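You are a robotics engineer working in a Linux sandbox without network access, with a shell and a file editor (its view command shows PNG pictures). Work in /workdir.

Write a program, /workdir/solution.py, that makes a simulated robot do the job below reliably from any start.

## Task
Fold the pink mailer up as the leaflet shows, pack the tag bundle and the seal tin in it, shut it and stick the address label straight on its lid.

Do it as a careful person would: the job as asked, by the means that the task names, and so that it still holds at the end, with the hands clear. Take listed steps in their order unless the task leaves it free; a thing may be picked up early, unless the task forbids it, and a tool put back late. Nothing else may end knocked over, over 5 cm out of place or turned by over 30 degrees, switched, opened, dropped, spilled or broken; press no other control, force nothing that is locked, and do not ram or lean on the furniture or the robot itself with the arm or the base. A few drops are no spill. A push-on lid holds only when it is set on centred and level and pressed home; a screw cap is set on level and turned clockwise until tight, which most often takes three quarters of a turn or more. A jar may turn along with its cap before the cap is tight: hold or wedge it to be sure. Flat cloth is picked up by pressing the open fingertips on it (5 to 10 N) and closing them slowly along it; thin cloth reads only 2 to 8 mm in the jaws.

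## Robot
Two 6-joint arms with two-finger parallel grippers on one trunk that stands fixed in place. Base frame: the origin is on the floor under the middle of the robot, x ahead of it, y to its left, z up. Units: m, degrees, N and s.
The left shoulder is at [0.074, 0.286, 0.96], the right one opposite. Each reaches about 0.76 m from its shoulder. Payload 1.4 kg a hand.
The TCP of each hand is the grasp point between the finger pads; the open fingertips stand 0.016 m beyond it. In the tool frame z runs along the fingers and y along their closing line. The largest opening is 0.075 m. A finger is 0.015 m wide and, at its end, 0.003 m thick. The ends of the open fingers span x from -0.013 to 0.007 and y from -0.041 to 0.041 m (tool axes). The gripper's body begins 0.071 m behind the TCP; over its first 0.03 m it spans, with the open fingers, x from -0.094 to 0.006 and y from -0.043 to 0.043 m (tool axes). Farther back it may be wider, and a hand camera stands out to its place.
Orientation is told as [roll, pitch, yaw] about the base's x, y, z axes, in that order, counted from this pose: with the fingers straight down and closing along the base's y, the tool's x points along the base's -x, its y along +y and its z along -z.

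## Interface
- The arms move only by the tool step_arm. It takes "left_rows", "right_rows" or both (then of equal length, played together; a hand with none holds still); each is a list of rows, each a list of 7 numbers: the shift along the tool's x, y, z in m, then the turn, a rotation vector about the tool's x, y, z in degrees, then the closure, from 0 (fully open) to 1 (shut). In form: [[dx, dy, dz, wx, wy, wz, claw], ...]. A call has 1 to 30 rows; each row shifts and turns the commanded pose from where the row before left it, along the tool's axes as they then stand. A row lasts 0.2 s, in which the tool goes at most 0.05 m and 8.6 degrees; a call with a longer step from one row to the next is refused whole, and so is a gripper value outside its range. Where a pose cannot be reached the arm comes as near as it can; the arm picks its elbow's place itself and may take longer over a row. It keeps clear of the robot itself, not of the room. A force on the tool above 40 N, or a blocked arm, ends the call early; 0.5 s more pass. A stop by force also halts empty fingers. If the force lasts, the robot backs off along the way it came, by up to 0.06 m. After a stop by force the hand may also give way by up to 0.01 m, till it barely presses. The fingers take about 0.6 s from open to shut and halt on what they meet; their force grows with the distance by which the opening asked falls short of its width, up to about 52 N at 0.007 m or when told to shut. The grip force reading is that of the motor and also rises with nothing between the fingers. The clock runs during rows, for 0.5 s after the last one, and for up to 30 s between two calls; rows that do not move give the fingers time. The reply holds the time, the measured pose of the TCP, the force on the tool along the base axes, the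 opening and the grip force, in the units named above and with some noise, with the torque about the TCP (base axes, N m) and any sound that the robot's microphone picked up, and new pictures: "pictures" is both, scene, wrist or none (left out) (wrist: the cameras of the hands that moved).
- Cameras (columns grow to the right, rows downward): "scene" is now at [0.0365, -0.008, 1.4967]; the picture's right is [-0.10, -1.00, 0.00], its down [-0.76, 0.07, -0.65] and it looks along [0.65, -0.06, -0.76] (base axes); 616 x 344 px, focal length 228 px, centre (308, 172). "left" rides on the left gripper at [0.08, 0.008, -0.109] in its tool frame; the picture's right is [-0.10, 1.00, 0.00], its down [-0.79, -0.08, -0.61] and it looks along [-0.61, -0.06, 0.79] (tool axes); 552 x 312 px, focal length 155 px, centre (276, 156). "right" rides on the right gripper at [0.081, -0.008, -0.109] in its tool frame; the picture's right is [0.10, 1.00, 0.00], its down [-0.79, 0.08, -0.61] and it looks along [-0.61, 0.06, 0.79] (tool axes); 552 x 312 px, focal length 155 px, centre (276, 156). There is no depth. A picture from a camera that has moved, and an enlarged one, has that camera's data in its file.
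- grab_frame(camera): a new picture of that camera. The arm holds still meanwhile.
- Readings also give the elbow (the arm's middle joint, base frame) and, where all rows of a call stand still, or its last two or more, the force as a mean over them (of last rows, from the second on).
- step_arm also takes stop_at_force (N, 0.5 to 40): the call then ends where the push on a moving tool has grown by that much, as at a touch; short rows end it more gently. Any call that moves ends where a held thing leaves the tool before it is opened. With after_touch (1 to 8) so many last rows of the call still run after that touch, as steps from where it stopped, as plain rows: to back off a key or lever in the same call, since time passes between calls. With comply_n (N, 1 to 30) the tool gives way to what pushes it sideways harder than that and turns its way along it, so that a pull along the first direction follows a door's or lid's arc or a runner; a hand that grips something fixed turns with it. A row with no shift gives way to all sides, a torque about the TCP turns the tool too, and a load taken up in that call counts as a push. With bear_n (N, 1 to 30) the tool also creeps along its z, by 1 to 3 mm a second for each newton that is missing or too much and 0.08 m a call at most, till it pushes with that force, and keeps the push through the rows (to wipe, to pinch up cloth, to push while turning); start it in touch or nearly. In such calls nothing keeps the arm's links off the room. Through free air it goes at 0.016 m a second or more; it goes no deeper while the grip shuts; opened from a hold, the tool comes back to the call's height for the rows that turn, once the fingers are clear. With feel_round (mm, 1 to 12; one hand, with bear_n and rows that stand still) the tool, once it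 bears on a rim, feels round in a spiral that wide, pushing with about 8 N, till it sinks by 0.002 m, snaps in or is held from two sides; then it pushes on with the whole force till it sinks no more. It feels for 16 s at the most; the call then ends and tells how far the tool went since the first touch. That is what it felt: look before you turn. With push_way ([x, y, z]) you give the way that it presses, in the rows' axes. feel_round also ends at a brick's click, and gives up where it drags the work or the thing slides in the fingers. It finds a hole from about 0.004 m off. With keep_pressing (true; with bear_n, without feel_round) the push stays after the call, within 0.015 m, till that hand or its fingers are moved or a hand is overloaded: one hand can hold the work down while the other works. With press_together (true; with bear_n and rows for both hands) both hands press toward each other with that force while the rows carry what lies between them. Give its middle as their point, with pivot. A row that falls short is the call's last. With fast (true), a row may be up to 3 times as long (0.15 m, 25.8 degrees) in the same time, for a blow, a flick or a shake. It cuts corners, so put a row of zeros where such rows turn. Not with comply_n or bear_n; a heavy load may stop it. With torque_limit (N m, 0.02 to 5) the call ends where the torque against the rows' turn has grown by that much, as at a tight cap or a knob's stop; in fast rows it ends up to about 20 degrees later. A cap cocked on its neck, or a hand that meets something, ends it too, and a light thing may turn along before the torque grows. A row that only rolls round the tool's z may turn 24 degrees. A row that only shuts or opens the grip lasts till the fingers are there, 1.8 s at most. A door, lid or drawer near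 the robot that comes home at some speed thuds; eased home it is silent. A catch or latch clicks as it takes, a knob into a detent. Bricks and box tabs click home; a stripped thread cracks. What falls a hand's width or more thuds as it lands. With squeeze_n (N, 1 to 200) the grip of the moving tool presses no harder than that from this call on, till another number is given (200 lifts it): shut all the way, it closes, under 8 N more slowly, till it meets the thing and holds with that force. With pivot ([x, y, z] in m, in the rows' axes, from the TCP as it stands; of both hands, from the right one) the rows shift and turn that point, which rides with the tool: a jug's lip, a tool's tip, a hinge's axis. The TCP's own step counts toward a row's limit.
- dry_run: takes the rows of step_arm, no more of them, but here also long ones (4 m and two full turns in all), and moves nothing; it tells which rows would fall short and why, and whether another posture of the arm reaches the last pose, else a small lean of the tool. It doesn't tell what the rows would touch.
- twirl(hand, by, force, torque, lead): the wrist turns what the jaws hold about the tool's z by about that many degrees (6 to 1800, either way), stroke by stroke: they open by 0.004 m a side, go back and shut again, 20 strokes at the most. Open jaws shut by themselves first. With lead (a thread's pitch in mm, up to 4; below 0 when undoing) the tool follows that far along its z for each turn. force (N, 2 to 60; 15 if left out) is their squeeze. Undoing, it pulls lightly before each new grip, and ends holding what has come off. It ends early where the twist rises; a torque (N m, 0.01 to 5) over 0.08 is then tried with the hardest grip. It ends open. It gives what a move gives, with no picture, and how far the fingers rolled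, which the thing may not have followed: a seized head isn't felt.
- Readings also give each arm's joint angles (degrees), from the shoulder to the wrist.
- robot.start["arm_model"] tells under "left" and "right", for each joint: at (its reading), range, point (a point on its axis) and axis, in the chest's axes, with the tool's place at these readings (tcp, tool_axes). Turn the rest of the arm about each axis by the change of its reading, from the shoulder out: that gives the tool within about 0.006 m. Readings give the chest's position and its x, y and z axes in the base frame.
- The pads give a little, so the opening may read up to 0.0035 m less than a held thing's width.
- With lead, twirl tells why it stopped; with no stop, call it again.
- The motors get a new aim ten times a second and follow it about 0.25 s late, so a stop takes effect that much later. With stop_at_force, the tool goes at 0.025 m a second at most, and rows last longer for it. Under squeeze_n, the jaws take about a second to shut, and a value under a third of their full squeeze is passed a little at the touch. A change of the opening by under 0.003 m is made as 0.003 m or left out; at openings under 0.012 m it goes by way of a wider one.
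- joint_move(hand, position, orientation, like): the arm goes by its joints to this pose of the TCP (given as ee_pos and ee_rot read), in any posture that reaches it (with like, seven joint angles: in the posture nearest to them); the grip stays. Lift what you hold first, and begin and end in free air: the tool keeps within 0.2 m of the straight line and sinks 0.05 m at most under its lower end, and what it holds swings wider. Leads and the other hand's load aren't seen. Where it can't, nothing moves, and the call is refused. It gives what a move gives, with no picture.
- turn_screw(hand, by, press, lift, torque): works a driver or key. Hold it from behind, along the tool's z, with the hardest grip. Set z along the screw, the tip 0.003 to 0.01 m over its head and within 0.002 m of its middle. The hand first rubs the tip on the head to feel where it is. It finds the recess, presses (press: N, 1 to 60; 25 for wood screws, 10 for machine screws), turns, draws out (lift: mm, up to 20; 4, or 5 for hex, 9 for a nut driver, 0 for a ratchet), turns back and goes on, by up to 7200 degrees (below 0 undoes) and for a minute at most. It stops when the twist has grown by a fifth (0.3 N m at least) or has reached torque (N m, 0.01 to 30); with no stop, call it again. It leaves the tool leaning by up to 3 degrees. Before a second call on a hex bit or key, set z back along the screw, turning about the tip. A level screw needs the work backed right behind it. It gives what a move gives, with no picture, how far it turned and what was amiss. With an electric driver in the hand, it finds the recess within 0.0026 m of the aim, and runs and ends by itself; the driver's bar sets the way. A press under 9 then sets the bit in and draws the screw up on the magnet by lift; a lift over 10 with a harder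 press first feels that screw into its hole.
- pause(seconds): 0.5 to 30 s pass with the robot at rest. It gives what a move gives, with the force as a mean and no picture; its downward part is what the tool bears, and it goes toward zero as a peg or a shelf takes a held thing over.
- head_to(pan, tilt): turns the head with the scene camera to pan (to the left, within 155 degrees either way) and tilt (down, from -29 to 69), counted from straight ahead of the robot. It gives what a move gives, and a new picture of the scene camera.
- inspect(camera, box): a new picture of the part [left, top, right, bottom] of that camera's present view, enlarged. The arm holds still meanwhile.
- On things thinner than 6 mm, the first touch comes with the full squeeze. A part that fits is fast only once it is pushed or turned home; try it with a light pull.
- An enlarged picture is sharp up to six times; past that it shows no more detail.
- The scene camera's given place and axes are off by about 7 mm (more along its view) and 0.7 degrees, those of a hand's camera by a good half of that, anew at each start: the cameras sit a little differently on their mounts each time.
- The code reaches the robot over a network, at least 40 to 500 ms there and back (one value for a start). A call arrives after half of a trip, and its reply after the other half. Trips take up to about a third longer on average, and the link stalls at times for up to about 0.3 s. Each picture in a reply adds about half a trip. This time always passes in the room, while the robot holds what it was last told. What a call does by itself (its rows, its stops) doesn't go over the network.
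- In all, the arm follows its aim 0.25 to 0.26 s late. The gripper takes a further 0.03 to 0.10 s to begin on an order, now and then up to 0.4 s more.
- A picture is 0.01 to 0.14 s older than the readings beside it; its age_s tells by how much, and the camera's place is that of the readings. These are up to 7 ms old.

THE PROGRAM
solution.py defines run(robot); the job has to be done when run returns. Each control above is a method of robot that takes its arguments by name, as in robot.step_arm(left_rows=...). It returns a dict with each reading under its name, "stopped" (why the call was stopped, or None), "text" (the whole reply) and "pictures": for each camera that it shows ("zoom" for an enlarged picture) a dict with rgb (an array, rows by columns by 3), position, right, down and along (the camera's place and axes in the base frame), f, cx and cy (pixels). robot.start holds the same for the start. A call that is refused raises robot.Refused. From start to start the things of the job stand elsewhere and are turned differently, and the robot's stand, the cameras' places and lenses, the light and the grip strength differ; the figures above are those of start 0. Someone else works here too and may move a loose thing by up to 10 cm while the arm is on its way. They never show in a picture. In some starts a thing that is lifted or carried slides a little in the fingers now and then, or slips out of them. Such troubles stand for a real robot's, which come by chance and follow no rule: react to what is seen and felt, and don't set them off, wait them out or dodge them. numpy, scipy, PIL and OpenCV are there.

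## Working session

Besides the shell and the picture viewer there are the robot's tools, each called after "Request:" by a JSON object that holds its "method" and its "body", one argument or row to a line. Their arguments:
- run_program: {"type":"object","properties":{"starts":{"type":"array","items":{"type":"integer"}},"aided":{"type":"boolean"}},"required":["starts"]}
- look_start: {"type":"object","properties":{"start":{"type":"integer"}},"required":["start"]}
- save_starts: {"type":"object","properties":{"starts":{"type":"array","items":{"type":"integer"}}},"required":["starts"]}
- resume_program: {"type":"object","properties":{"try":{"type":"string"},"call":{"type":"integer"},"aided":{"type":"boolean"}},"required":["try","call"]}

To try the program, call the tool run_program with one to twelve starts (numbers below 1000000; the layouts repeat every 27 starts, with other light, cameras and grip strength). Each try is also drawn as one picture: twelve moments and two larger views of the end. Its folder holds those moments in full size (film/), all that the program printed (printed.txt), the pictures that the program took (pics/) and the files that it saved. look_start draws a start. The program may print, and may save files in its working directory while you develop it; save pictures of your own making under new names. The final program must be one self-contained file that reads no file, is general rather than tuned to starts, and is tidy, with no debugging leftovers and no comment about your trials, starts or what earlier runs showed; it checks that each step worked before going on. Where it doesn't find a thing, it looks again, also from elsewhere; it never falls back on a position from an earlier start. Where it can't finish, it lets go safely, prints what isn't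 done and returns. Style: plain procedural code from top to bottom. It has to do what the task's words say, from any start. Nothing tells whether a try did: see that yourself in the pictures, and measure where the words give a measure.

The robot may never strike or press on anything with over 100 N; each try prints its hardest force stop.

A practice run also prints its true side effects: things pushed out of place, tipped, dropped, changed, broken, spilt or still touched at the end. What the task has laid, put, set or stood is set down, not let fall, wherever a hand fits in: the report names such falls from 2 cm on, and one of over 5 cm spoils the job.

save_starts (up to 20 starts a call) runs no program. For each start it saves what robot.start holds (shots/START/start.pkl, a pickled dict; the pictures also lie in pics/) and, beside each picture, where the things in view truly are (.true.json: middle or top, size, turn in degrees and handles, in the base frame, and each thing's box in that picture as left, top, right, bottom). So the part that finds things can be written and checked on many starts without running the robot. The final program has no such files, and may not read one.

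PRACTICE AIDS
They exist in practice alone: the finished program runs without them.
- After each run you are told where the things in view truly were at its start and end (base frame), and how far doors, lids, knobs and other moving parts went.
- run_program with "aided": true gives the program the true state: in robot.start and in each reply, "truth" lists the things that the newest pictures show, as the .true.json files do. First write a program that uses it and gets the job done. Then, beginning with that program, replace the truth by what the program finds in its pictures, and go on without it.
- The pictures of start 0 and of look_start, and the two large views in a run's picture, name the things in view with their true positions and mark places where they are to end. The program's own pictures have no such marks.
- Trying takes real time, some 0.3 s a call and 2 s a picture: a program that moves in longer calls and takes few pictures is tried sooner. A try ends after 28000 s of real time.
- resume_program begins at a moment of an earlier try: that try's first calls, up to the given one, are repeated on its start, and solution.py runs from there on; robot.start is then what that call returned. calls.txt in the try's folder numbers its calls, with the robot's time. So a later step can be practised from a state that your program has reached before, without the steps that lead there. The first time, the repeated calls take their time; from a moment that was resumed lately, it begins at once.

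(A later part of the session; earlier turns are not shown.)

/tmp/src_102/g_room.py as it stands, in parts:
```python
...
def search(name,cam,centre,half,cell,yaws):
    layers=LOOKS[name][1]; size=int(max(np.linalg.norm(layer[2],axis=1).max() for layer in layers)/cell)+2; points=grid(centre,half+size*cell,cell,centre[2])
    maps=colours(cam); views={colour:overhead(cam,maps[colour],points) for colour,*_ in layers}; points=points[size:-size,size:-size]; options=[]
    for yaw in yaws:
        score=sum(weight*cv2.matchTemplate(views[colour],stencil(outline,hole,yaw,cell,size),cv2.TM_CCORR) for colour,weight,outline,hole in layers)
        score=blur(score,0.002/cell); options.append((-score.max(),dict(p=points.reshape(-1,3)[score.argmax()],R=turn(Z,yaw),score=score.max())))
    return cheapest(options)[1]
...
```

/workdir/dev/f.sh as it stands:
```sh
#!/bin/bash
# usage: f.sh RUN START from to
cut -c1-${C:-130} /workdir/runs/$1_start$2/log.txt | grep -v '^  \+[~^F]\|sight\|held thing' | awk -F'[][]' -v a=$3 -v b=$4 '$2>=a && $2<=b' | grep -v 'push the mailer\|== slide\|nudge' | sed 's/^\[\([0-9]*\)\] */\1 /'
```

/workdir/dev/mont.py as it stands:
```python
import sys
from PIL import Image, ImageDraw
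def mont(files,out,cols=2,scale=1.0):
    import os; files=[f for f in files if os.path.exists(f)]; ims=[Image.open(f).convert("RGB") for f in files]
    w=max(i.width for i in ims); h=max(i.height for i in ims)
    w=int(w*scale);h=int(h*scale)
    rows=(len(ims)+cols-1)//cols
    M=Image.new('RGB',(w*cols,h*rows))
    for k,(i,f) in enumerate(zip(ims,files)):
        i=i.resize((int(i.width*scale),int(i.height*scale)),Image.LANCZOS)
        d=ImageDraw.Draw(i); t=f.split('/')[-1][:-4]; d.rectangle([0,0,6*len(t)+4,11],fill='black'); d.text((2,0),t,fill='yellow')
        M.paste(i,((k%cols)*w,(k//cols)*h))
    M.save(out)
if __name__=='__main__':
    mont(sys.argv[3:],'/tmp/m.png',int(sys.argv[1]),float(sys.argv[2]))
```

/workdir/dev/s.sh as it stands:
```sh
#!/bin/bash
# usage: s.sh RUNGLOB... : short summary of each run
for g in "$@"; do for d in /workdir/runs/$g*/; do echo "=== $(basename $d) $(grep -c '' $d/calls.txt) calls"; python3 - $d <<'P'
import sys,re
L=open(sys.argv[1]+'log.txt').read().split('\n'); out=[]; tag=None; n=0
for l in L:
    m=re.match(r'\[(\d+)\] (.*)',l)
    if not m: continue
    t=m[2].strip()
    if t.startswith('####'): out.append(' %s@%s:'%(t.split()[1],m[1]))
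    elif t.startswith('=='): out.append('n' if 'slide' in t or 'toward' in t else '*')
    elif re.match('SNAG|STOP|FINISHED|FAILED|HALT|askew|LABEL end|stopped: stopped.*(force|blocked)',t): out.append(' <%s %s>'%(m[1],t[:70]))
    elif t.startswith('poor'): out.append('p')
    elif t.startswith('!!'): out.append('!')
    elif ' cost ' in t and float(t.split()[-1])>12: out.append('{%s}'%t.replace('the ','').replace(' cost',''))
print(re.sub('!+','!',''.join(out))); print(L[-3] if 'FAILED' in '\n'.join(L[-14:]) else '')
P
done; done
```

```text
truly, at the end (base frame, m): pink mailer middle [0.393, 0.128, 0.751], turned 175.0 degrees; pink mailer inside top [0.392, 0.124, 0.752], turned 175.0 degrees; address label middle [0.376, 0.131, 0.808], turned -6.0 degrees; pink mailer right front ear middle [0.312, 0.166, 0.779], turned to 89.5 degrees (shut 90.0, open 0.0); pink mailer front wall middle [0.397, 0.184, 0.78], turned to 89.7 degrees (shut 90.0, open 0.0); pink mailer tuck flap middle [0.397, 0.182, 0.779], turned to 88.2 degrees (shut 90.0, open 0.0); pink mailer right wall top middle [0.309, 0.134, 0.809], turned to 88.6 degrees (shut 90.0, open 0.0); swap goods board middle [0.507, -0.256, 0.754], turned 29.0 degrees; label feeder middle [0.465, -0.181, 0.796], turned 29.0 degrees; pink mailer right lid wing middle [0.318, 0.134, 0.785], turned to 96.6 degrees (shut 90.0, open 0.0); pink mailer right outer wall middle [0.307, 0.135, 0.78], turned to 89.5 degrees (shut 90.0, open 0.0); pink mailer right inner wall middle [0.312, 0.134, 0.781], turned to 90.7 degrees (shut 90.0, open 0.0); pink mailer lid middle [0.393, 0.127, 0.807], turned to 91.4 degrees (shut 90.0, open 0.0); desk top right drawer middle [0.512, -0.462, 0.636], slid to 0.0 (shut 0.0,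 open 0.33); pink mailer right back ear middle [0.307, 0.104, 0.778], turned to 89.5 degrees (shut 90.0, open 0.0)
truly, parts that move: pink mailer left front ear turns from 90 (shut) to 0 (open) degrees: -0 at the start, -0 to 154.3 on the way, 89.5 at the end; pink mailer front wall turns from 90 (shut) to 0 (open) degrees: 0 at the start, -8.3 to 91.5 on the way, 89.7 at the end; pink mailer left outer wall turns from 90 (shut) to 0 (open) degrees: -0 at the start, -0.1 to 90.5 on the way, 89.6 at the end; pink mailer left wall top turns from 90 (shut) to 0 (open) degrees: 0 at the start, 0 to 103.3 on the way, 88.1 at the end; pink mailer right front ear turns from 90 (shut) to 0 (open) degrees: -0 at the start, -0 to 155 on the way, 89.5 at the end; pink mailer left inner wall turns from 90 (shut) to 0 (open) degrees: 0 at the start, 0 to 96.6 on the way, 91.6 at the end; pink mailer right outer wall turns from 90 (shut) to 0 (open) degrees: -0 at the start, -0 to 90.5 on the way, 89.5 at the end; pink mailer left back ear turns from 90 (shut) to 0 (open) degrees: 0 at the start, -17.5 to 152.2 on the way, 89.5 at the end

start 118: the program ran to its end; ended at 826 s after 337 calls; force stops 0; side effects: none; picture: runs/103_start118/film.png
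truly, at the start (base frame, m): pink mailer middle [0.363, 0.185, 0.751], turned -104.0 degrees; tag bundle middle [0.446, -0.17, 0.768], turned -106.0 degrees; pink mailer inside top [0.367, 0.184, 0.752], turned -104.0 degrees; seal tin middle [0.372, -0.149, 0.767], turned -106.0 degrees; address label middle [0.533, -0.194, 0.834], turned -106.0 degrees; pink mailer right outer wall middle [0.335, 0.074, 0.751], turned to -0.0 degrees (shut 90.0, open 0.0); pink mailer right front ear middle [0.256, 0.101, 0.751], turned to -0.0 degrees (shut 90.0, open 0.0); pink mailer right wall top middle [0.327, 0.043, 0.751], turned to 0.0 degrees (shut 90.0, open 0.0); pink mailer front wall middle [0.281, 0.206, 0.751], turned to 0.0 degrees (shut 90.0, open 0.0); pink mailer right inner wall middle [0.319, 0.014, 0.751], turned to 0.0 degrees (shut 90.0, open 0.0); pink mailer right back ear middle [0.417, 0.06, 0.751], turned to 0.0 degrees (shut 90.0, open 0.0); pink mailer back wall middle [0.445, 0.164, 0.751], turned to -0.0 degrees (shut 90.0, open 0.0); pink mailer left front ear middle [0.309, 0.311, 0.751], turned to -0.0 degrees (shut 90.0, open 0.0); pink mailer left outer wall middle [0.391, 0.297, 0.751], turned to -0.0 degrees (shut 90.0, open 0.0); pink mailer right lid wing middle [0.504, 0.047, 0.751], turned to 0.0 degrees (shut 90.0, open 0.0); pink mailer lid middle [0.527, 0.144, 0.751], turned to -0.0 degrees (shut 90.0, open 0.0)
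truly, at the end (base frame, m): pink mailer middle [0.408, 0.19, 0.751], turned -97.0 degrees; tag bundle middle [0.446, -0.17, 0.768], turned -106.0 degrees; pink mailer inside top [0.412, 0.19, 0.752], turned -97.0 degrees; seal tin middle [0.372, -0.149, 0.767], turned -106.0 degrees; address label middle [0.533, -0.194, 0.834], turned -106.0 degrees; pink mailer left inner wall middle [0.428, 0.345, 0.809], turned to 1.1 degrees (shut 90.0, open 0.0); pink mailer left wall top middle [0.425, 0.322, 0.789], turned to 1.1 degrees (shut 90.0, open 0.0); pink mailer left front ear middle [0.365, 0.278, 0.788], turned to 94.2 degrees (shut 90.0, open 0.0); pink mailer left outer wall middle [0.422, 0.298, 0.769], turned to 39.0 degrees (shut 90.0, open 0.0); pink mailer left lid wing middle [0.52, 0.276, 0.856], turned to 7.5 degrees (shut 90.0, open 0.0); pink mailer left back ear middle [0.457, 0.265, 0.784], turned to 96.9 degrees (shut 90.0, open 0.0); pink mailer front wall middle [0.335, 0.199, 0.773], turned to 51.6 degrees (shut 90.0, open 0.0); pink mailer lid middle [0.509, 0.178, 0.853], turned to -18.7 degrees (shut 90.0, open 0.0); pink mailer tuck flap middle [0.553, 0.172, 0.92], turned to 0.1 degrees (shut 90.0, open 0.0); desk top right drawer middle [0.462, -0.462, 0.636], slid to 0.0 (shut 0.0, open 0.33); mailer leaflet middle [0.658, 0.521, 0.883], turned -81.0 degrees
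truly, parts that move: pink mailer right outer wall turns from 90 (shut) to 0 (open) degrees: -0 at the start, -0 to 4.5 on the way, 0.5 at the end; pink mailer right front ear turns from 90 (shut) to 0 (open) degrees: -0 at the start, -0 to 140.6 on the way, 81.4 at the end; pink mailer right wall top turns from 90 (shut) to 0 (open) degrees: 0 at the start, -0.2 to 3.6 on the way, -0.1 at the end; pink mailer front wall turns from 90 (shut) to 0 (open) degrees: 0 at the start, -7 to 89.1 on the way, 51.6 at the end; pink mailer right inner wall turns from 90 (shut) to 0 (open) degrees: 0 at the start, 0 to 1.8 on the way, 0.2 at the end; pink mailer right back ear turns from 90 (shut) to 0 (open) degrees: 0 at the start, -21 to 143.5 on the way, 83.2 at the end; pink mailer back wall turns from 90 (shut) to 0 (open) degrees: -0 at the start, -1.1 to 149.7 on the way, 75.1 at the end; pink mailer left front ear turns from 90 (shut) to 0 (open) degrees: -0 at the start, -0 to 161 on the way, 94.2 at the end
While trying to close the left side: found no room to push the back wall upright.
While trying to close the left side: found no room to push the back wall upright.
While trying to close the left side: found no room to push the back wall upright.
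While trying to close the left side: found no room to push the back wall upright.

start 119: the program ran to its end; ended at 1484 s after 682 calls; force stops 0; side effects: none; picture: runs/103_start119/film.png
truly, at the start (base frame, m): pink mailer middle [0.455, 0.035, 0.751], turned -88.0 degrees; tag bundle middle [0.707, -0.144, 0.769], turned -179.0 degrees; pink mailer inside top [0.459, 0.035, 0.752], turned -88.0 degrees; seal tin middle [0.706, -0.067, 0.769], turned -179.0 degrees; pink mailer front wall middle [0.37, 0.032, 0.751], turned to -0.0 degrees (shut 90.0, open 0.0); pink mailer right front ear middle [0.374, -0.076, 0.751], turned to -0.0 degrees (shut 90.0, open 0.0); pink mailer left front ear middle [0.368, 0.14, 0.751], turned to -0.0 degrees (shut 90.0, open 0.0); pink mailer right inner wall middle [0.459, -0.142, 0.751], turned to 0.0 degrees (shut 90.0, open 0.0); pink mailer right wall top middle [0.459, -0.112, 0.751], turned to 0.0 degrees (shut 90.0, open 0.0); pink mailer right outer wall middle [0.458, -0.08, 0.751], turned to 0.0 degrees (shut 90.0, open 0.0); pink mailer left outer wall middle [0.451, 0.15, 0.751], turned to -0.0 degrees (shut 90.0, open 0.0); pink mailer left wall top middle [0.451, 0.181, 0.751], turned to 0.0 degrees (shut 90.0, open 0.0); pink mailer left inner wall middle [0.45, 0.212, 0.751], turned to 0.0 degrees (shut 90.0, open 0.0); pink mailer right back ear middle [0.541, -0.071, 0.751], turned to 0.0 degrees (shut 90.0, open 0.0); pink mailer back wall middle [0.54, 0.037, 0.751], turned to 0.0 degrees (shut 90.0, open 0.0); pink mailer left back ear middle [0.535, 0.145, 0.751], turned to -0.0 degrees (shut 90.0, open 0.0)
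truly, at the end (base frame, m): pink mailer middle [0.411, 0.151, 0.751], turned -89.0 degrees; tag bundle middle [0.718, -0.178, 0.768], turned -178.0 degrees; pink mailer inside top [0.415, 0.151, 0.752], turned -89.0 degrees; seal tin middle [0.705, -0.066, 0.767], turned -179.0 degrees; address label middle [0.647, -0.17, 0.759], turned 173.0 degrees; pink mailer left lid wing middle [0.467, 0.25, 0.866], turned to 17.0 degrees (shut 90.0, open 0.0); pink mailer left wall top middle [0.409, 0.234, 0.809], turned to 90.1 degrees (shut 90.0, open 0.0); pink mailer left front ear middle [0.377, 0.233, 0.779], turned to 89.5 degrees (shut 90.0, open 0.0); pink mailer left outer wall middle [0.409, 0.237, 0.78], turned to 89.6 degrees (shut 90.0, open 0.0); pink mailer left inner wall middle [0.409, 0.232, 0.781], turned to 90.4 degrees (shut 90.0, open 0.0); pink mailer left back ear middle [0.441, 0.235, 0.779], turned to 89.5 degrees (shut 90.0, open 0.0); pink mailer tuck flap middle [0.486, 0.152, 0.943], turned to 0.2 degrees (shut 90.0, open 0.0); pink mailer lid middle [0.475, 0.152, 0.863], turned to -6.8 degrees (shut 90.0, open 0.0); pink mailer front wall middle [0.354, 0.149, 0.78], turned to 89.7 degrees (shut 90.0, open 0.0); pink mailer back wall middle [0.467, 0.152, 0.78], turned to 89.1 degrees (shut 90.0, open 0.0)
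truly, parts that move: pink mailer front wall turns from 90 (shut) to 0 (open) degrees: -0 at the start, -6.7 to 91.8 on the way, 89.7 at the end; pink mailer right front ear turns from 90 (shut) to 0 (open) degrees: -0 at the start, -0 to 154.3 on the way, 89.5 at the end; pink mailer left front ear turns from 90 (shut) to 0 (open) degrees: -0 at the start, -0 to 156 on the way, 89.5 at the end; pink mailer right inner wall turns from 90 (shut) to 0 (open) degrees: 0 at the start, 0 to 94.5 on the way, 91.7 at the end; pink mailer right wall top turns from 90 (shut) to 0 (open) degrees: 0 at the start, -0.3 to 101.8 on the way, 88.5 at the end; pink mailer right outer wall turns from 90 (shut) to 0 (open) degrees: 0 at the start, -0.1 to 90.5 on the way, 89.6 at the end; pink mailer left outer wall turns from 90 (shut) to 0 (open) degrees: -0 at the start, -0.4 to 90.5 on the way, 89.6 at the end; pink mailer left wall top turns from 90 (shut) to 0 (open) degrees: 0 at the start, -0.3 to 103.1 on the way, 90.1 at the end
While trying to pack the tag bundle: cannot find the tag bundle.
While trying to pack the tag bundle: cannot find the tag bundle.
While trying to pack the tag bundle: cannot find the tag bundle.
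While trying to pack the tag bundle: cannot find the tag bundle.
```

```bash
cd /workdir; dev/s.sh 103 | sed -E 's/ [a-z]+@[0-9]+:\*?( |$)/ /g; s/\{hold mailer (1|2)[0-9.]+\}//g; s/\^+//g' | cut -c1-800
```

```text
=== 103_start108 594 calls
 back@76:*nn front@149:* over@166:*{fold back 14.1} bleft@202:* fright@221:* sleft@256:* sright@301:*! tag@342:**p{pack tag bundle 17.8} sea@382:*p wright@434:*p lid@452:***pp curl@495:*pp label@534:*pp press@575:p <592 askew 2.307855392535828> <593 LABEL end [15.  1. 57.] yaw -3.0 tilt 2 [0.806, 0.81]> <593 FINISHED real=2166>

=== 103_start109 807 calls
 ready@0:nnn back@182:*nn front@254:* over@271:*{fold back 17.2} bleft@310:* fright@350:* fleft@368:** sleft@396:* tag@485:**ppp sea@536:*pp wleft@572:*p*p wright@608:*p*p*p lid@662:***ppp curl@709:*pp label@749:*pp press@791:p <805 askew 1.7635887914612454> <806 LABEL end [27.  6. 57.] yaw -2.0 tilt 2 [0.806, 0.81]> <806 FINISHED real=2858>

=== 103_start110 686 calls
 back@76:*nnnn half@153:*! over@185:* bleft@221:* fright@260:** sleft@306:* tag@395:** wleft@490:* wright@509:*p lid@527:***pp curl@573:*pp label@613:*nppp press@667:p <684 askew 3.5061552804064036> <685 LABEL end [18. -1. 57.] yaw 2.0 tilt 2 [0.806, 0.81]> <685 FINISHED real=2513>

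=== 103_start111 621 calls
 back@75:*nnnn front@170:* bright@202:* lean@239:* fleft@276:* sleft@295:* tag@385:*{pack tag bundle 20.8} wleft@439:* lid@473:**p*pp curl@523:*p label@562:*pp press@603:p <619 askew 0.17818854172841725> <620 LABEL end [18. -1. 57.] yaw -1.0 tilt 2 [0.806, 0.81]> <620 FINISHED real=2375>

=== 103_start112 736 calls
 back@75:*nnnnpp front@176:* over@193:*{fold back 21.5}p bleft@230:* fright@270:* fleft@288:** sleft@315:* sright@363:**pp tag@421:**p{pack tag bundle 18.6}pp sea@486:*{pack seal tin 43.5}!pp wleft@543:*p wright@563:*p lid@581:***pp curl@628:*p label@667:*n press@719:! <734 askew 0.16750465123050162> <735 LABEL end [21.  3. 57.] yaw 0.0 tilt 2 [0.806, 0.81]> <735 FINISHED real=2792>

=== 103_start113 706 calls
 ready@0:n back@158:*nn front@233:* over@250:*{fold back 13.7} bleft@283:* fright@321:* sleft@358:* sright@411:* tag@455:**{pack tag bundle 19.7} wleft@530:*p wright@550:*p lid@568:*** curl@614:*p press@688: <704 askew 2.5208371683617656> <705 LABEL end [14. -1. 57.] yaw 2.0 tilt 2 [0.806, 0.81]> <705 FINISHED real=2566>

=== 103_start114 244 calls
 ready@0:n back@157:*nn front@232:*{pinch front wall 31.2} <239 SNAG raise the front wall : found no room to pinch the front wall>*{pinch front wall 30.7} <240 SNAG raise the front wall : found no room to pinch the front wall>*{pinch front wall 31.3} <241 SNAG raise the front wall : found no room to pinch the front wall>*{pinch front wall 31.0} <242 SNAG raise the front wall : found no room to pinch the front wall> <243 FAILED        >
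RuntimeError: could not raise the front wall
=== 103_start115 850 calls
 ready@0:n back@157:*n front@219:* bright@250:* lean@287:* fleft@324:* sleft@343:* sright@392:*p tag@434:*{pack tag bundle 19.1}{pack tag bundle 24.4} <458 SNAG pack the tag bundle : a finger came down on something>p*{pack tag bundle 27.7}ppp sea@630:*pp wleft@665:*p wright@683:*p lid@701:**p*ppp curl@751:*p label@790:*pp press@831:p <848 askew 0.6808582999630346> <849 LABEL end [16. -5. 57.] yaw -1.0 tilt 2 [0.806, 0.81]> <849 FINISHED real=2910>

=== 103_start116 605 calls
 back@76:*nn half@133:*! over@165:* bleft@199:* fright@238:* sleft@274:* tag@361:*{pack tag bundle 21.8}!pp sea@394:*pp wleft@422:*p wright@440:*p lid@458:***ppp curl@506:*pp label@545:*pp press@586:p <603 askew 0.01914006298849813> <604 LABEL end [17. -3. 57.] yaw 0.0 tilt 2 [0.806, 0.81]> <604 FINISHED real=2493>

=== 103_start117 692 calls
 back@75:*nnnnn half@166:*! over@199:*{fold back 20.1}**{fold back 14.0} bleft@262:* fright@281:* sleft@317:* tag@409:**{pack tag bundle 12.5} wleft@485:*p wright@504:** lid@538:***ppp curl@586:*pp label@628:*pp press@673:p <690 askew 1.2944297881350906> <691 LABEL end [17. -2. 57.] yaw -1.0 tilt 2 [0.806, 0.81]> <691 FINISHED real=2937>

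=== 103_start118 337 calls
 back@76:*nn{pinch wing 15.5}{tilt blank 21.0}{pinch wing 15.5} front@147:* bright@182:* lean@219:* fleft@256:* sleft@275:*{push back wall upright 34.2} <291 SNAG close the left side : found no room to push the back wall upright>*{push back wall upright 37.1} <304 SNAG close the left side : found no room to push the back wall upright>*{push back wall upright 27.6} <317 SNAG close the left side : found no room to push the back wall upright>*{push back wall upright 29.6} <330 SNAG close the left side : found no room to push the back wall upright> <336 FAILED         >
RuntimeError: could not close the left side
=== 103_start119 682 calls
 back@75:*nnnpnpnpnpnnnppp front@253:* bright@287:* lean@323:* fleft@360:** sleft@387:*p sright@435:*p tag@477:*{pack tag bundle 29.9} <625 SNAG pack the tag bundle : cannot find the tag bundle>* <643 SNAG pack the tag bundle : cannot find the tag bundle>* <661 SNAG pack the tag bundle : cannot find the tag bundle>* <679 SNAG pack the tag bundle : cannot find the tag bundle> <681 FAILED         >
RuntimeError: could not pack the tag bundle
```

```bash
cd /workdir; C=170 dev/f.sh 103 114 150 243; echo; C=170 dev/f.sh 103 118 255 305; echo;  cut -c1-170 runs/103_start119/log.txt | awk -F'[][]' '$2>=476 && $2<=626' | grep -v 'sight seal\|sight address'
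```

```text
152 look (436 281 -87 t0) 0.86 T(417 292 751 -86 t0) 
152 flaws 10 [1.774 3.002 1.759] [-3.177  0.153 -0.463]
153 head [ 17.076 -12.645   5.048   0.226  -0.628  -1.584] {'agreeing': 163, 'share': 0.63671875, 'doubt': array([0.002, 0.001, 0.002, 0.351, 0.236, 0.208])}
155 survey label [ 0.578 -0.102] 36 1.43 ([0.572, -0.084], 38.0) edge -0.03 0.352
157 look (437 275 -88 t0) 0.88 T(417 292 751 -86 t0) 
157 #### back  t=244 real=270
157 == lift the lid
169 look (436 195 -83 t0) 0.90 T(418 211 751 -82 t0) 
181 look (420 206 -92 t0) 0.88 T(403 222 751 -90 t0) 
181 pinch the wing cost 6.2
181 tilt the blank cost 0.0
188 tilted [2.695 0.287 0.128 7.562]
188 seesaw T(402 222 760 -90 t9)  front -5
188 seesaw right lag [-2  2  0] push 1.5
190 tilted [-2.56   0.547  0.613 25.009]
190 seesaw T(396 222 778 -90 t26)  front -5
190 seesaw right lag [-2  2  2] push 1.5
190 pinch the wing cost 6.2
194 grip left left wing [-0.098  0.182  0.   ] opening 0.0011
199 look (422 226 -67 t-2) 0.87 T(403 243 755 -65 t3)  back 6/21 lid 8/0 LG 32/28
199 hold the blank cost 1.4
204 hold right lag [0 0 2] push 11.0
214 look (422 226 -67 t0) 0.77 T(403 242 751 -65 t0)  back 21/27 lid 0/-9 LG 16/10
214 #### half  t=369 real=445
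214 == raise the back wall
214 pair 4.6+2.7
214 or 4.6+2.7
214 fold the back cost 7.3
220 hold right lag [-1  5  4] push 14.0
226 bend left lag [1 1 0] push 0.9
232 look (423 226 -67 t0) 0.81 T(403 242 751 -65 t0)  back 53 LG 16/0
232 #### front  t=425 real=524
232 == raise the front wall
232 tip the mailer cost 0.1
239 look (442 234 -67 t50) 0.90 T(423 251 794 -65 t50)  back 50 LG 16
239 pinch the front wall cost 31.2
239 SNAG raise the front wall : found no room to pinch the front wall
240 look (442 234 -67 t50) 0.89 T(423 251 794 -65 t50)  back 50 LG 16
240 == raise the front wall
240 pinch the front wall cost 30.7
240 SNAG raise the front wall : found no room to pinch the front wall
241 look (442 234 -67 t50) 0.89 T(423 251 794 -65 t50)  back 50 LG 16
241 == raise the front wall
241 pinch the front wall cost 31.3
241 SNAG raise the front wall : found no room to pinch the front wall
242 look (442 234 -67 t50) 0.89 T(423 251 794 -65 t50)  back 50 LG 16
242 == raise the front wall
242 pinch the front wall cost 31.0
242 SNAG raise the front wall : found no room to pinch the front wall
243 look (442 234 -67 t50) 0.88 T(423 251 794 -65 t50)  back 50 LG 16
243 FAILED        ^^^^^^^^^^^^^^^^^^^^^^^^^^^^^^^^^^^^^

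256 look (393 207 -85 t0) 0.74 T(399 207 751 -85 t0)  front 47 back 75 lid -20 RFE ?/87 RBE ?/90 LBE 97 LG 8/19
256 #### fleft  t=611 real=944
256 == fold the left front ear
256 pair 0.8+0.1
256 fold the left front ear cost 0.9
261 grip right front [ 0.025 -0.088  0.   ] opening 0.0015
267 bend left lag [-8  9  1] push 1.5
275 look (404 214 -84 t0) 0.77 T(410 215 751 -85 t0)  front 48 back 76 lid -19/-23 RFE ?/85 RBE ?/91 LFE 94 LBE 97 LG 8/12
275 #### sleft  t=665 real=1056
275 == close the left side
275 close the left side cost 1.1
275 hold the mailer cost 17.0
280 grip right front [ 0.03  -0.088  0.   ] opening 0.0015
291 look (389 188 -99 t0) 0.83 T(396 187 751 -99 t0)  front 89 back 74 lid -19 RFE 82 RBE 83/91 LFE 94 LBE 97 LW 41/46 LG ?/11
291 push the back wall upright cost 34.2
291 SNAG close the left side : found no room to push the back wall upright
296 look (406 188 -97 t0) 0.81 T(412 188 751 -98 t0)  front 52 back 76 lid -19 RFE ?/85 RBE ?/89 LFE 94 LBE 97 LW 41 LG 8/12
296 == close the left side
296 close the left side cost 1.1
296 hold the mailer cost 15.6
301 grip right front [ 0.03  -0.088  0.   ] opening 0.0015
304 look (390 191 -98 t0) 0.83 T(398 191 751 -98 t0)  front 89 back 74 lid -19/-23 RFE 82 RBE 83/89 LFE 94 LBE 97 LW 40/45 LG ?/11
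304 push the back wall upright cost 37.1
304 SNAG close the left side : found no room to push the back wall upright

[477]   look (405 150 -89 t0) 0.69 T(411 151 751 -89 t0)  lid -7 LG 17/21
[477] #### tag  t=1069 real=1746
[478]   sight tag bundle [316. 229. 765.] 0 0.48 (array([ 707., -143.,  768.]), -179.0, 0)
[478] == pack the tag bundle
[483]   sight tag bundle [ 703. -149.  774.] -2 1.18 (array([ 707., -143.,  768.]), -179.0, 0)
[487]   sight tag bundle [ 701. -154.  774.] 2 1.06 (array([ 707., -143.,  768.]), -179.0, 0)
[487] direct 34.1
[487] relay 23.9
[487] pack the tag bundle cost 29.9
[492]   sight tag bundle [ 740. -189.  774.] 0 1.05 (array([ 736., -181.,  768.]), -180.0, 0)
[496]   sight tag bundle [ 737. -187.  765.] 3 0.47 (array([ 736., -181.,  768.]), -180.0, 0)
[496]   sight tag bundle [ 732. -268.  774.] 0 0.75 (array([ 736., -181.,  768.]), -180.0, 0)
[500]   sight tag bundle [ 751. -271.  774.] 0 0.70 (array([ 736., -181.,  768.]), -180.0, 0)
[503]   sight tag bundle [ 818. -284.  774.] 0 0.87 (array([ 736., -181.,  768.]), -180.0, 0)
[505]   sight tag bundle [ 743. -186.  765.] 0 1.01 (array([ 736., -181.,  768.]), -180.0, 0)
[505] direct 49.4
[505] relay 42.7
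[505] shove 8.2 now 38.6
[511]   sight tag bundle [ 686. -260.  774.] -2 0.51 (array([ 736., -181.,  768.]), -180.0, 0)
[514] touch right 25
[514] land [-0. -0.  0.] [-0. -0.  0.]
[519]     shove right lag [-3 18 33] push 5.7
[525]   sight tag bundle [ 666. -184.  765.] 84 0.44 (array([ 730., -183.,  768.]), 180.0, 0)
[525]   sight tag bundle [ 745. -360.  774.] 44 0.00 (array([ 730., -183.,  768.]), 180.0, 0)
[525]   sight tag bundle [ 734. -191.  765.] 2 1.00 (array([ 730., -183.,  768.]), 180.0, 0)
[529]   sight tag bundle [ 703. -156.  765.] 115 0.43 (array([ 730., -183.,  768.]), 180.0, 0)
[529]   sight tag bundle [ 730. -352.  774.] 44 0.00 (array([ 730., -183.,  768.]), 180.0, 0)
[529]   sight tag bundle [ 826. -137.  765.] 72 0.41 (array([ 730., -183.,  768.]), 180.0, 0)
[529]   sight tag bundle [ 647. -215.  774.] 92 0.41 (array([ 730., -183.,  768.]), 180.0, 0)
[532]   sight tag bundle [ 749. -195.  765.] 158 0.57 (array([ 730., -183.,  768.]), 180.0, 0)
[532]   sight tag bundle [ 764. -346.  774.] 44 0.01 (array([ 730., -183.,  768.]), 180.0, 0)
[532]   sight tag bundle [ 749. -195.  765.] 158 0.57 (array([ 730., -183.,  768.]), 180.0, 0)
[532]   sight tag bundle [ 896. -426.  765.] 16 0.54 (array([ 730., -183.,  768.]), 180.0, 0)
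[534]   sight tag bundle [ 739. -193.  765.] 22 0.90 (array([ 730., -183.,  768.]), 180.0, 0)
[534] direct 96.1
[534] relay 84.6
[534] shove 14.2 now 80.5
[540]   sight tag bundle [ 736. -186.  765.] 2 0.94 (array([ 730., -183.,  768.]), 180.0, 0)
[543] touch right 5
[543] land [-3.419  6.66   0.   ] [-2.078 -1.685  0.   ]
[548]     shove right lag [-3 14 23] push 5.6
[554]   sight tag bundle [ 625. -159.  774.] 83 0.45 (array([ 725., -181.,  768.]), -179.0, 0)
[554]   sight tag bundle [ 626. -160.  774.] 83 0.46 (array([ 725., -181.,  768.]), -179.0, 0)
[554]   sight tag bundle [ 726. -187.  765.] 0 1.11 (array([ 725., -181.,  768.]), -179.0, 0)
[558]   sight tag bundle [ 737. -189.  765.] -3 0.98 (array([ 725., -181.,  768.]), -179.0, 0)
[562]   sight tag bundle [ 732. -191.  765.] 0 0.95 (array([ 725., -181.,  768.]), -179.0, 0)
[564]   sight tag bundle [ 734. -186.  765.] -6 1.09 (array([ 725., -181.,  768.]), -179.0, 0)
[564] direct 77.7
[564] relay 71.0
[564] shove 19.1 now 66.9
[569]   sight tag bundle [ 730. -186.  765.] 0 0.99 (array([ 725., -181.,  768.]), -179.0, 0)
[572] touch right 5
[572] land [-3.294  0.565 -0.   ] [-3.091 -2.474  0.   ]
[577]     shove right lag [ 0  5 14] push 4.4
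[582]   sight tag bundle [ 719. -184.  765.] 176 0.49 (array([ 718., -178.,  768.]), -178.0, 0)
[582]   sight tag bundle [ 738. -362.  774.] -6 0.01 (array([ 718., -178.,  768.]), -178.0, 0)
[582]   sight tag bundle [ 719. -184.  765.] 176 0.49 (array([ 718., -178.,  768.]), -178.0, 0)
[582]   sight tag bundle [ 719. -184.  765.] 176 0.49 (array([ 718., -178.,  768.]), -178.0, 0)
[586]   sight tag bundle [ 718. -183.  765.] 176 0.91 (array([ 718., -178.,  768.]), -178.0, 0)
[589]   sight tag bundle [ 724. -190.  765.] 0 1.19 (array([ 718., -178.,  768.]), -178.0, 0)
[591]   sight tag bundle [ 725. -183.  765.] 0 1.06 (array([ 718., -178.,  768.]), -178.0, 0)
[591] direct 36.9
[591] relay 29.0
[591] shove 8.8 now 25.6
[596]   sight tag bundle [ 746. -204.  765.] 64 0.95 (array([ 718., -178.,  768.]), -178.0, 0)
[599] touch right 6
[599] land [ 7.676 -4.69   0.   ] [ 7.37  -9.022  0.   ]
[603] touch right 0
[608]     shove right lag [-5 15 23] push 5.7
[613]   sight tag bundle [ 623. -162.  774.] 84 0.51 (array([ 718., -178.,  768.]), -178.0, 0)
[613]   sight tag bundle [ 521. -201.  774.] 151 0.00 (array([ 718., -178.,  768.]), -178.0, 0)
[613]   sight tag bundle [ 710. -185.  774.] 2 1.00 (array([ 718., -178.,  768.]), -178.0, 0)
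[617]   sight tag bundle [ 713. -184.  774.] 0 1.04 (array([ 718., -178.,  768.]), -178.0, 0)
[621]   sight tag bundle [ 691. -222.  774.] 178 0.06 (array([ 718., -178.,  768.]), -178.0, 0)
[621]   sight tag bundle [ 588. -211.  774.] 159 0.39 (array([ 718., -178.,  768.]), -178.0, 0)
[621]   sight tag bundle [ 588. -211.  774.] 159 0.39 (array([ 718., -178.,  768.]), -178.0, 0)
[621]   sight tag bundle [ 588. -211.  774.] 159 0.39 (array([ 718., -178.,  768.]), -178.0, 0)
[623]   sight tag bundle [ 617. -190.  774.] -6 0.59 (array([ 718., -178.,  768.]), -178.0, 0)
[624]   sight tag bundle [ 617. -190.  774.] -6 0.62 (array([ 718., -178.,  768.]), -178.0, 0)
[625]   sight tag bundle [364. 291. 765.] 78 0.53 (array([ 718., -178.,  768.]), -178.0, 0)
[625] SNAG pack the tag bundle : cannot find the tag bundle
[626]   look (405 150 -89 t0) 0.68 T(411 151 751 -89 t0)  lid -7 LG 17/21
```

View /workdir/runs/103_start119/film.png

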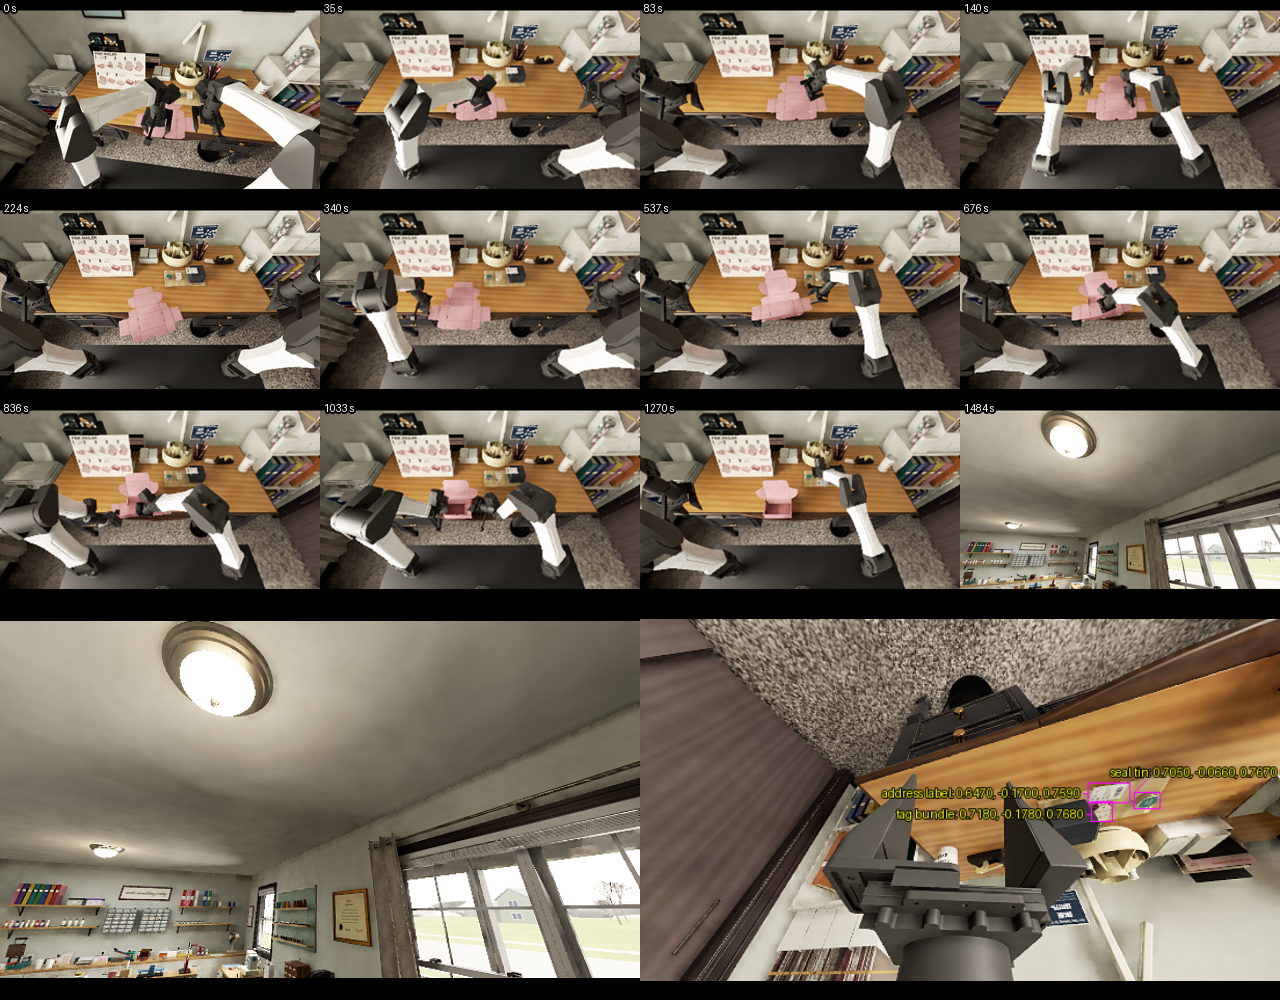

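```bash
cd /workdir/runs/103_start119; ls v4[89]*.jpg v5*.jpg v60*.jpg | tr '\n' ' '; python3 ../../dev/mont.py 3 0.8 $(ls v492*sight.jpg | head -1) $(ls v511*sight.jpg| head -1) $(ls v540*sight.jpg| head -1) $(ls v554*sight.jpg| tail -1) $(ls v569*sight.jpg| head -1) $(ls v596*sight.jpg| head -1); grep -n 'sight address' log.txt | cut -c1-140 | sed -n 1,40p | awk 'NR%3==1'
```

```text
v483_032_sight.jpg v483_033_sight.jpg v483_034_sight.jpg v487_035_sight.jpg v487_036_sight.jpg v487_037_sight.jpg v492_038_sight.jpg v493_039_sight.jpg v496_040_sight.jpg v496_041_sight.jpg v496_042_sight.jpg v496_043_sight.jpg v496_044_sight.jpg v496_045_sight.jpg v496_046_sight.jpg v500_047_sight.jpg v500_048_sight.jpg v500_049_sight.jpg v500_050_sight.jpg v500_051_sight.jpg v500_052_sight.jpg v503_053_sight.jpg v503_054_sight.jpg v503_055_sight.jpg v503_056_sight.jpg v503_057_sight.jpg v503_058_sight.jpg v505_059_sight.jpg v511_060_sight.jpg v521_061_sight.jpg v525_062_sight.jpg v525_063_sight.jpg v525_064_sight.jpg v525_065_sight.jpg v525_066_sight.jpg v525_067_sight.jpg v525_068_sight.jpg v525_069_sight.jpg v529_070_sight.jpg v529_071_sight.jpg v529_072_sight.jpg v529_073_sight.jpg v529_074_sight.jpg v529_075_sight.jpg v532_076_sight.jpg v532_077_sight.jpg v532_078_sight.jpg v532_079_sight.jpg v532_080_sight.jpg v532_081_sight.jpg v534_082_sight.jpg v540_083_sight.jpg v550_084_sight.jpg v554_085_sight.jpg v554_086_sight.jpg v554_087_sight.jpg v554_088_sight.jpg v554_089_sight.jpg v558_090_sight.jpg v558_091_sight.jpg v558_092_sight.jpg v562_093_sight.jpg v562_094_sight.jpg v562_095_sight.jpg v562_096_sight.jpg v562_097_sight.jpg v562_098_sight.jpg v564_099_sight.jpg v569_100_sight.jpg v579_101_sight.jpg v582_102_sight.jpg v582_103_sight.jpg v582_104_sight.jpg v582_105_sight.jpg v582_106_sight.jpg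 v582_107_sight.jpg v586_108_sight.jpg v586_109_sight.jpg v586_110_sight.jpg v586_111_sight.jpg v586_112_sight.jpg v586_113_sight.jpg v589_114_sight.jpg v589_115_sight.jpg v589_116_sight.jpg v589_117_sight.jpg v589_118_sight.jpg v589_119_sight.jpg v591_120_sight.jpg v596_121_sight.jpg 170:[479]   sight address label [ 698. -235.  834.] 180 1.49 (array([ 709., -234.,  834.]), -179.0, 0)
181:[493]   sight address label [ 778. -277.  834.] -67 1.10 (array([ 709., -234.,  834.]), -179.0, 0)
195:[503]   sight address label [ 788. -253.  834.] 163 0.51 (array([ 709., -234.,  834.]), -179.0, 0)
218:[529]   sight address label [ 684. -339.  834.] -2 0.69 (array([ 685., -173.,  773.]), -179.0, 26)
239:[554]   sight address label [ 619. -207.  834.] -144 0.69 (array([ 647., -170.,  759.]), 173.0, 0)
261:[579]   sight address label [ 614. -320.  834.] 98 1.06 (array([ 647., -170.,  759.]), 173.0, 0)
274:[589]   sight address label [ 625. -282.  834.] -77 0.64 (array([ 647., -170.,  759.]), 173.0, 0)
298:[617]   sight address label [ 609. -205.  834.] 176 0.56 (array([ 647., -170.,  759.]), 173.0, 0)
318:[631]   sight address label [ 615. -205.  834.] -144 0.88 (array([ 647., -170.,  759.]), 173.0, 0)
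343:[646]   sight address label [ 657. -183.  834.] 178 0.98 (array([ 647., -170.,  759.]), 173.0, 0)
353:[657]   sight address label [ 645. -229.  834.] 172 0.69 (array([ 647., -170.,  759.]), 173.0, 0)
376:[671]   sight address label [ 647. -272.  834.] 73 0.43 (array([ 647., -170.,  759.]), 173.0, 0)ls: cannot access 'v60*.jpg': No such file or directory
```

View /tmp/m.png

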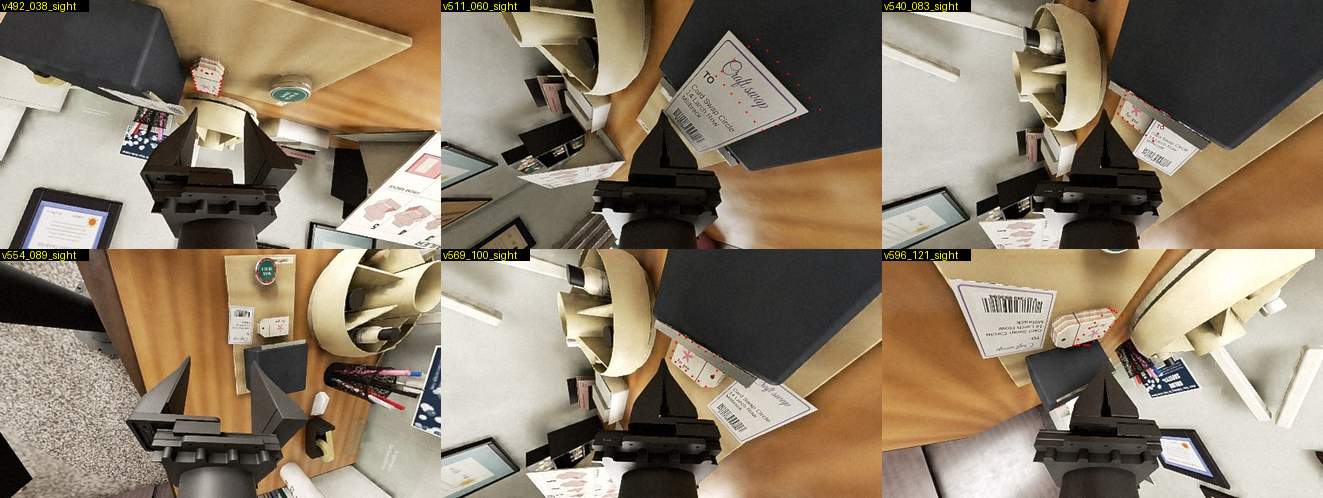

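```bash
cd /workdir; for s in 115 112 108 113; do echo "=== $s"; awk '/#### tag/,/#### wleft/' runs/103_start$s/log.txt | grep -v 'sight address\|poor look\|  look\|held thing' | python3 -c "
import sys,re
last=None
for l in sys.stdin:
    l=l.rstrip()
    m=re.search(r'sight (\w+) \w+ \[(.*?)\] (\S+) (\S+) (.*)',l)
    if m:
        t=re.sub(r'array|[\[\]() ]|\.0?(?=[],)])','',m[5]); key=(m[1],t)
        if key!=globals().get('k'+m[1]) and t!='None': print('   TRUE',m[1],t,end=' |'); globals()['k'+m[1]]=key
    else: print(re.sub(r' +',' ',l)[:70],end=' |')
"; echo; done | cut -c1-3800
```

```text
=== 115
[434] #### tag t=932 real=1608 |   TRUE tag 507,-145,768,-171,0 |[435] == pack the tag bundle |   TRUE seal 495,-69,767,-171,0 |[439] direct 19.1 |[439] pack the tag bundle cost 19.1 |   TRUE tag 551,-187,768,-168,0 |[449] direct 41.5 |[449] relay 18.4 |[449] pack the tag bundle cost 24.4 |[458] touch right 10 |[458] land [ 6.94 10.766 0. ] [-0.308 -1.193 0. ] |[458] SNAG pack the tag bundle : a finger came down on something |[465] == pack the tag bundle |[469] direct 70.0 |[469] relay 64.9 |[469] shove 10.5 now 63.3 |[495] touch left 4 |[495] land [0. 0. 0.] [ 0. -0. 0.] |[500] shove left lag [ 6 2 16] push 5.6 |[505] direct 80.4 |[505] relay 76.0 |[505] shove 9.6 now 74.5 |[514] touch left 5 |[514] land [ 3.759 -13.181 0. ] [-3.5 -8.399 0. ] |[518] touch left 1 |[523] shove left lag [ 6 1 17] push 5.3 |   TRUE tag 552,-187,768,-168,0 |   TRUE seal 496,-69,767,-171,0 |[528] direct 75.6 |[528] relay 73.2 |[528] shove 12.9 now 72.3 |[538] touch left 4 |[538] land [-0. 0. 0.] [-0. -0. 0.] |[543] shove left lag [ 6 3 16] push 5.8 |   TRUE tag 552,-188,768,-168,0 |[560] direct 32.0 |[560] relay 24.1 |[560] shove 13.3 now 21.2 |[569] touch right -6 |[569] land [ 0. -0. 0.]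 [ 0. 0. -0.] |[574] shove right lag [ 3 1 -1] push 4.6 |   TRUE tag 530,-148,768,-174,0 |   TRUE seal 495,-69,767,-171,0 |[579] direct 28.2 |[579] relay 21.7 |[579] pack the tag bundle cost 27.7 |[588] touch right -7 |[588] land [0.287 1.992 0. ] [11.605 0.134 -0. ] |[592] touch right 0 |[593] load tag bundle 0.0446 |[594] load tag bundle 0.0446 |[599] load tag bundle 0.0446 |[602] touch right -14 |[604] direct 3.2 |[604] pack the tag bundle cost 3.2 |   TRUE tag 519,-427,759,-141,0 |[613] touch right -8 |[613] land [-6.093 -4.616 -0. ] [ 0.728 0.651 -0. ] |[614] load tag bundle 0.0421 |[615] load tag bundle 0.0421 |[621] load tag bundle 0.0421 |[623] touch right -6 |   TRUE tag 374,173,761,-162,0 |[630] #### sea t=1324 real=2097 |   TRUE seal 496,-69,767,-171,0 |[631] == pack the seal tin |[636] direct 3.7 |[636] pack the seal tin cost 3.7 |[645] touch right -7 |[645] land [-0.167 5.988 0. ] [ 5.303 0.392 -0. ] |[649] touch right 0 |[650] load seal tin 0.0482 |[651] load seal tin 0.0482 |[657] load seal tin 0.0482 |[658] touch right -3 |   TRUE seal 383,110,760,-72,0 |[665] #### wleft t=1378 real=2170 |
=== 112
[421] #### tag t=1000 real=1716 |   TRUE tag 635,-149,768,81,0 |[422] == pack the tag bundle |[422] == move the mailer into place |[422] move the mailer cost 0.0 |[426] grip left front [-0.025 -0.088 0. ] opening 0.0015 |   TRUE seal 712,-161,767,81,0 |[437] direct 61.2 |[437] relay 30.5 |[437] shove 8.5 now 26.7 |[446] touch right -9 |[446] land [ 0. -0. 0.] [ 0. 0. -0.] |[451] shove right lag [ 1 -2 0] push 4.9 |   TRUE tag 633,-198,768,80,0 |[456] direct 18.6 |[456] pack the tag bundle cost 18.6 |[465] touch right -8 |[465] land [ 1.365 -1.923 -0. ] [ 4.115 9.274 -0. ] |[469] touch right 1 |[470] load tag bundle 0.0418 |[471] load tag bundle 0.0418 |[472] route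 356 |[477] load tag bundle 0.0418 |[479] touch right -8 |   TRUE tag 391,173,761,7,0 |[486] #### sea t=1120 real=1873 |[487] == pack the seal tin |[492] direct 43.5 |[492] relay 37.7 |[492] shove 27.2 now 34.2 |[502] touch right -7 |[502] land [ 3.032 -1.944 -0. ] [ 2.347 4.043 -0. ] |[507] shove right lag [-7 1 3] push 2.8 |   TRUE seal 739,-205,767,105,0 |[513] direct 43.5 |[513] relay 37.7 |[513] shove 41.8 now 34.2 |[513] pack the seal tin cost 43.5 |[521] !! reach right [ 0.747 -0.203 0.762] 12.3039216630069 3.19356867 |[522] touch right -10 |[522] land [-0.952 -2.459 -0. ] [11.862 3.62 -0. ] |[525] !! reach right [ 0.759 -0.199 0.762] 3.0595394226682893 -5.51800 |[525] !! reach right [ 0.759 -0.199 0.762] 3.0595394226682893 -5.51800 |[525] !! reach right [ 0.759 -0.199 0.762] 3.0595394226682893 -5.51800 |[525] !! reach right [ 0.759 -0.199 0.762] 3.0595394226682893 -5.51800 |[525] !! reach right [ 0.759 -0.199 0.762] 3.0595394226682893 -5.51800 |[526] touch right 0 |[526] !! reach right [ 0.759 -0.199 0.762] 3.0595394226682893 -5.51800 |[527] load seal tin 0.0484 |[527] !! reach right [ 0.759 -0.199 0.762] 3.0647802520238243 0.000291 |[527] !! reach right [ 0.759 -0.199 0.842] -0.5503594154218527 0.08029 |[528] load seal tin 0.0484 |[529] route 241 |[534] load seal tin 0.0484 |[536] touch right -5 |   TRUE seal 402,96,760,-179,0 |[543] #### wleft t=1229 real=2008 |
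=== 108
[342] #### tag t=777 real=1321 |   TRUE tag 436,-348,768,-18,0 |[343] == pack the tag bundle |[343] == move the mailer into place |[343] move the mailer cost 0.0 |[347] grip left front [-0.025 -0.088 0. ] opening 0.0014 |   TRUE seal 412,-421,767,-18,0 |[358] direct 17.8 |[358] pack the tag bundle cost 17.8 |[367] touch right -5 |[367] land [-3.692 1.865 -0. ] [ 0.942 -0.024 -0. ] |[368] load tag bundle 0.0439 |[369] load tag bundle 0.0439 |[370] route 131 |[375] load tag bundle 0.0435 |[376] touch right 1 |   TRUE tag 409,167,761,5,0 |[382] #### sea t=850 real=1409 |[383] == pack the seal tin |[391] direct 10.1 |[391] pack the seal tin cost 10.1 |[399] touch right 4 |[399] land [-0.657 5.119 0. ] [-0.054 -0.237 0. ] |[400] load seal tin 0.049 |[401] load seal tin 0.049 |[402] route 131 |[407] load seal tin 0.049 |[409] touch right -5 |   TRUE seal 396,100,760,-1,0 |[415] #### wleft t=908 real=1481 |
=== 113
[455] #### tag t=1032 real=1690 |   TRUE tag 563,-299,768,19,0 |[456] == pack the tag bundle |[456] == move the mailer into place |[456] move the mailer cost 0.0 |[459] grip left front [-0.025 -0.088 0. ] opening 0.0017 |   TRUE seal 589,-372,767,19,0 |[469] direct 19.7 |[469] pack the tag bundle cost 19.7 |[478] touch right -12 |[478] land [-4.245 -0.756 -0. ] [ 7.098 4.843 -0. ] |[482] touch right 0 |[483] load tag bundle 0.0439 |[484] load tag bundle 0.0429 |[490] load tag bundle 0.0429 |[491] touch right -2 |   TRUE tag 405,179,761,10,0 |[497] #### sea t=1111 real=1788 |[498] == pack the seal tin |[503] direct 4.6 |[503] pack the seal tin cost 4.6 |[512] touch right -12 |[512] land [-4.717 -3.763 -0. ] [ 6.857 0.495 -0. ] |[516] touch right 0 |[517] load seal tin 0.0488 |[518] load seal tin 0.0488 |[524] load seal tin 0.0488 |[525] touch right 0 |   TRUE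 seal 412,115,760,113,0 |[530] #### wleft t=1167 real=1856 |
```

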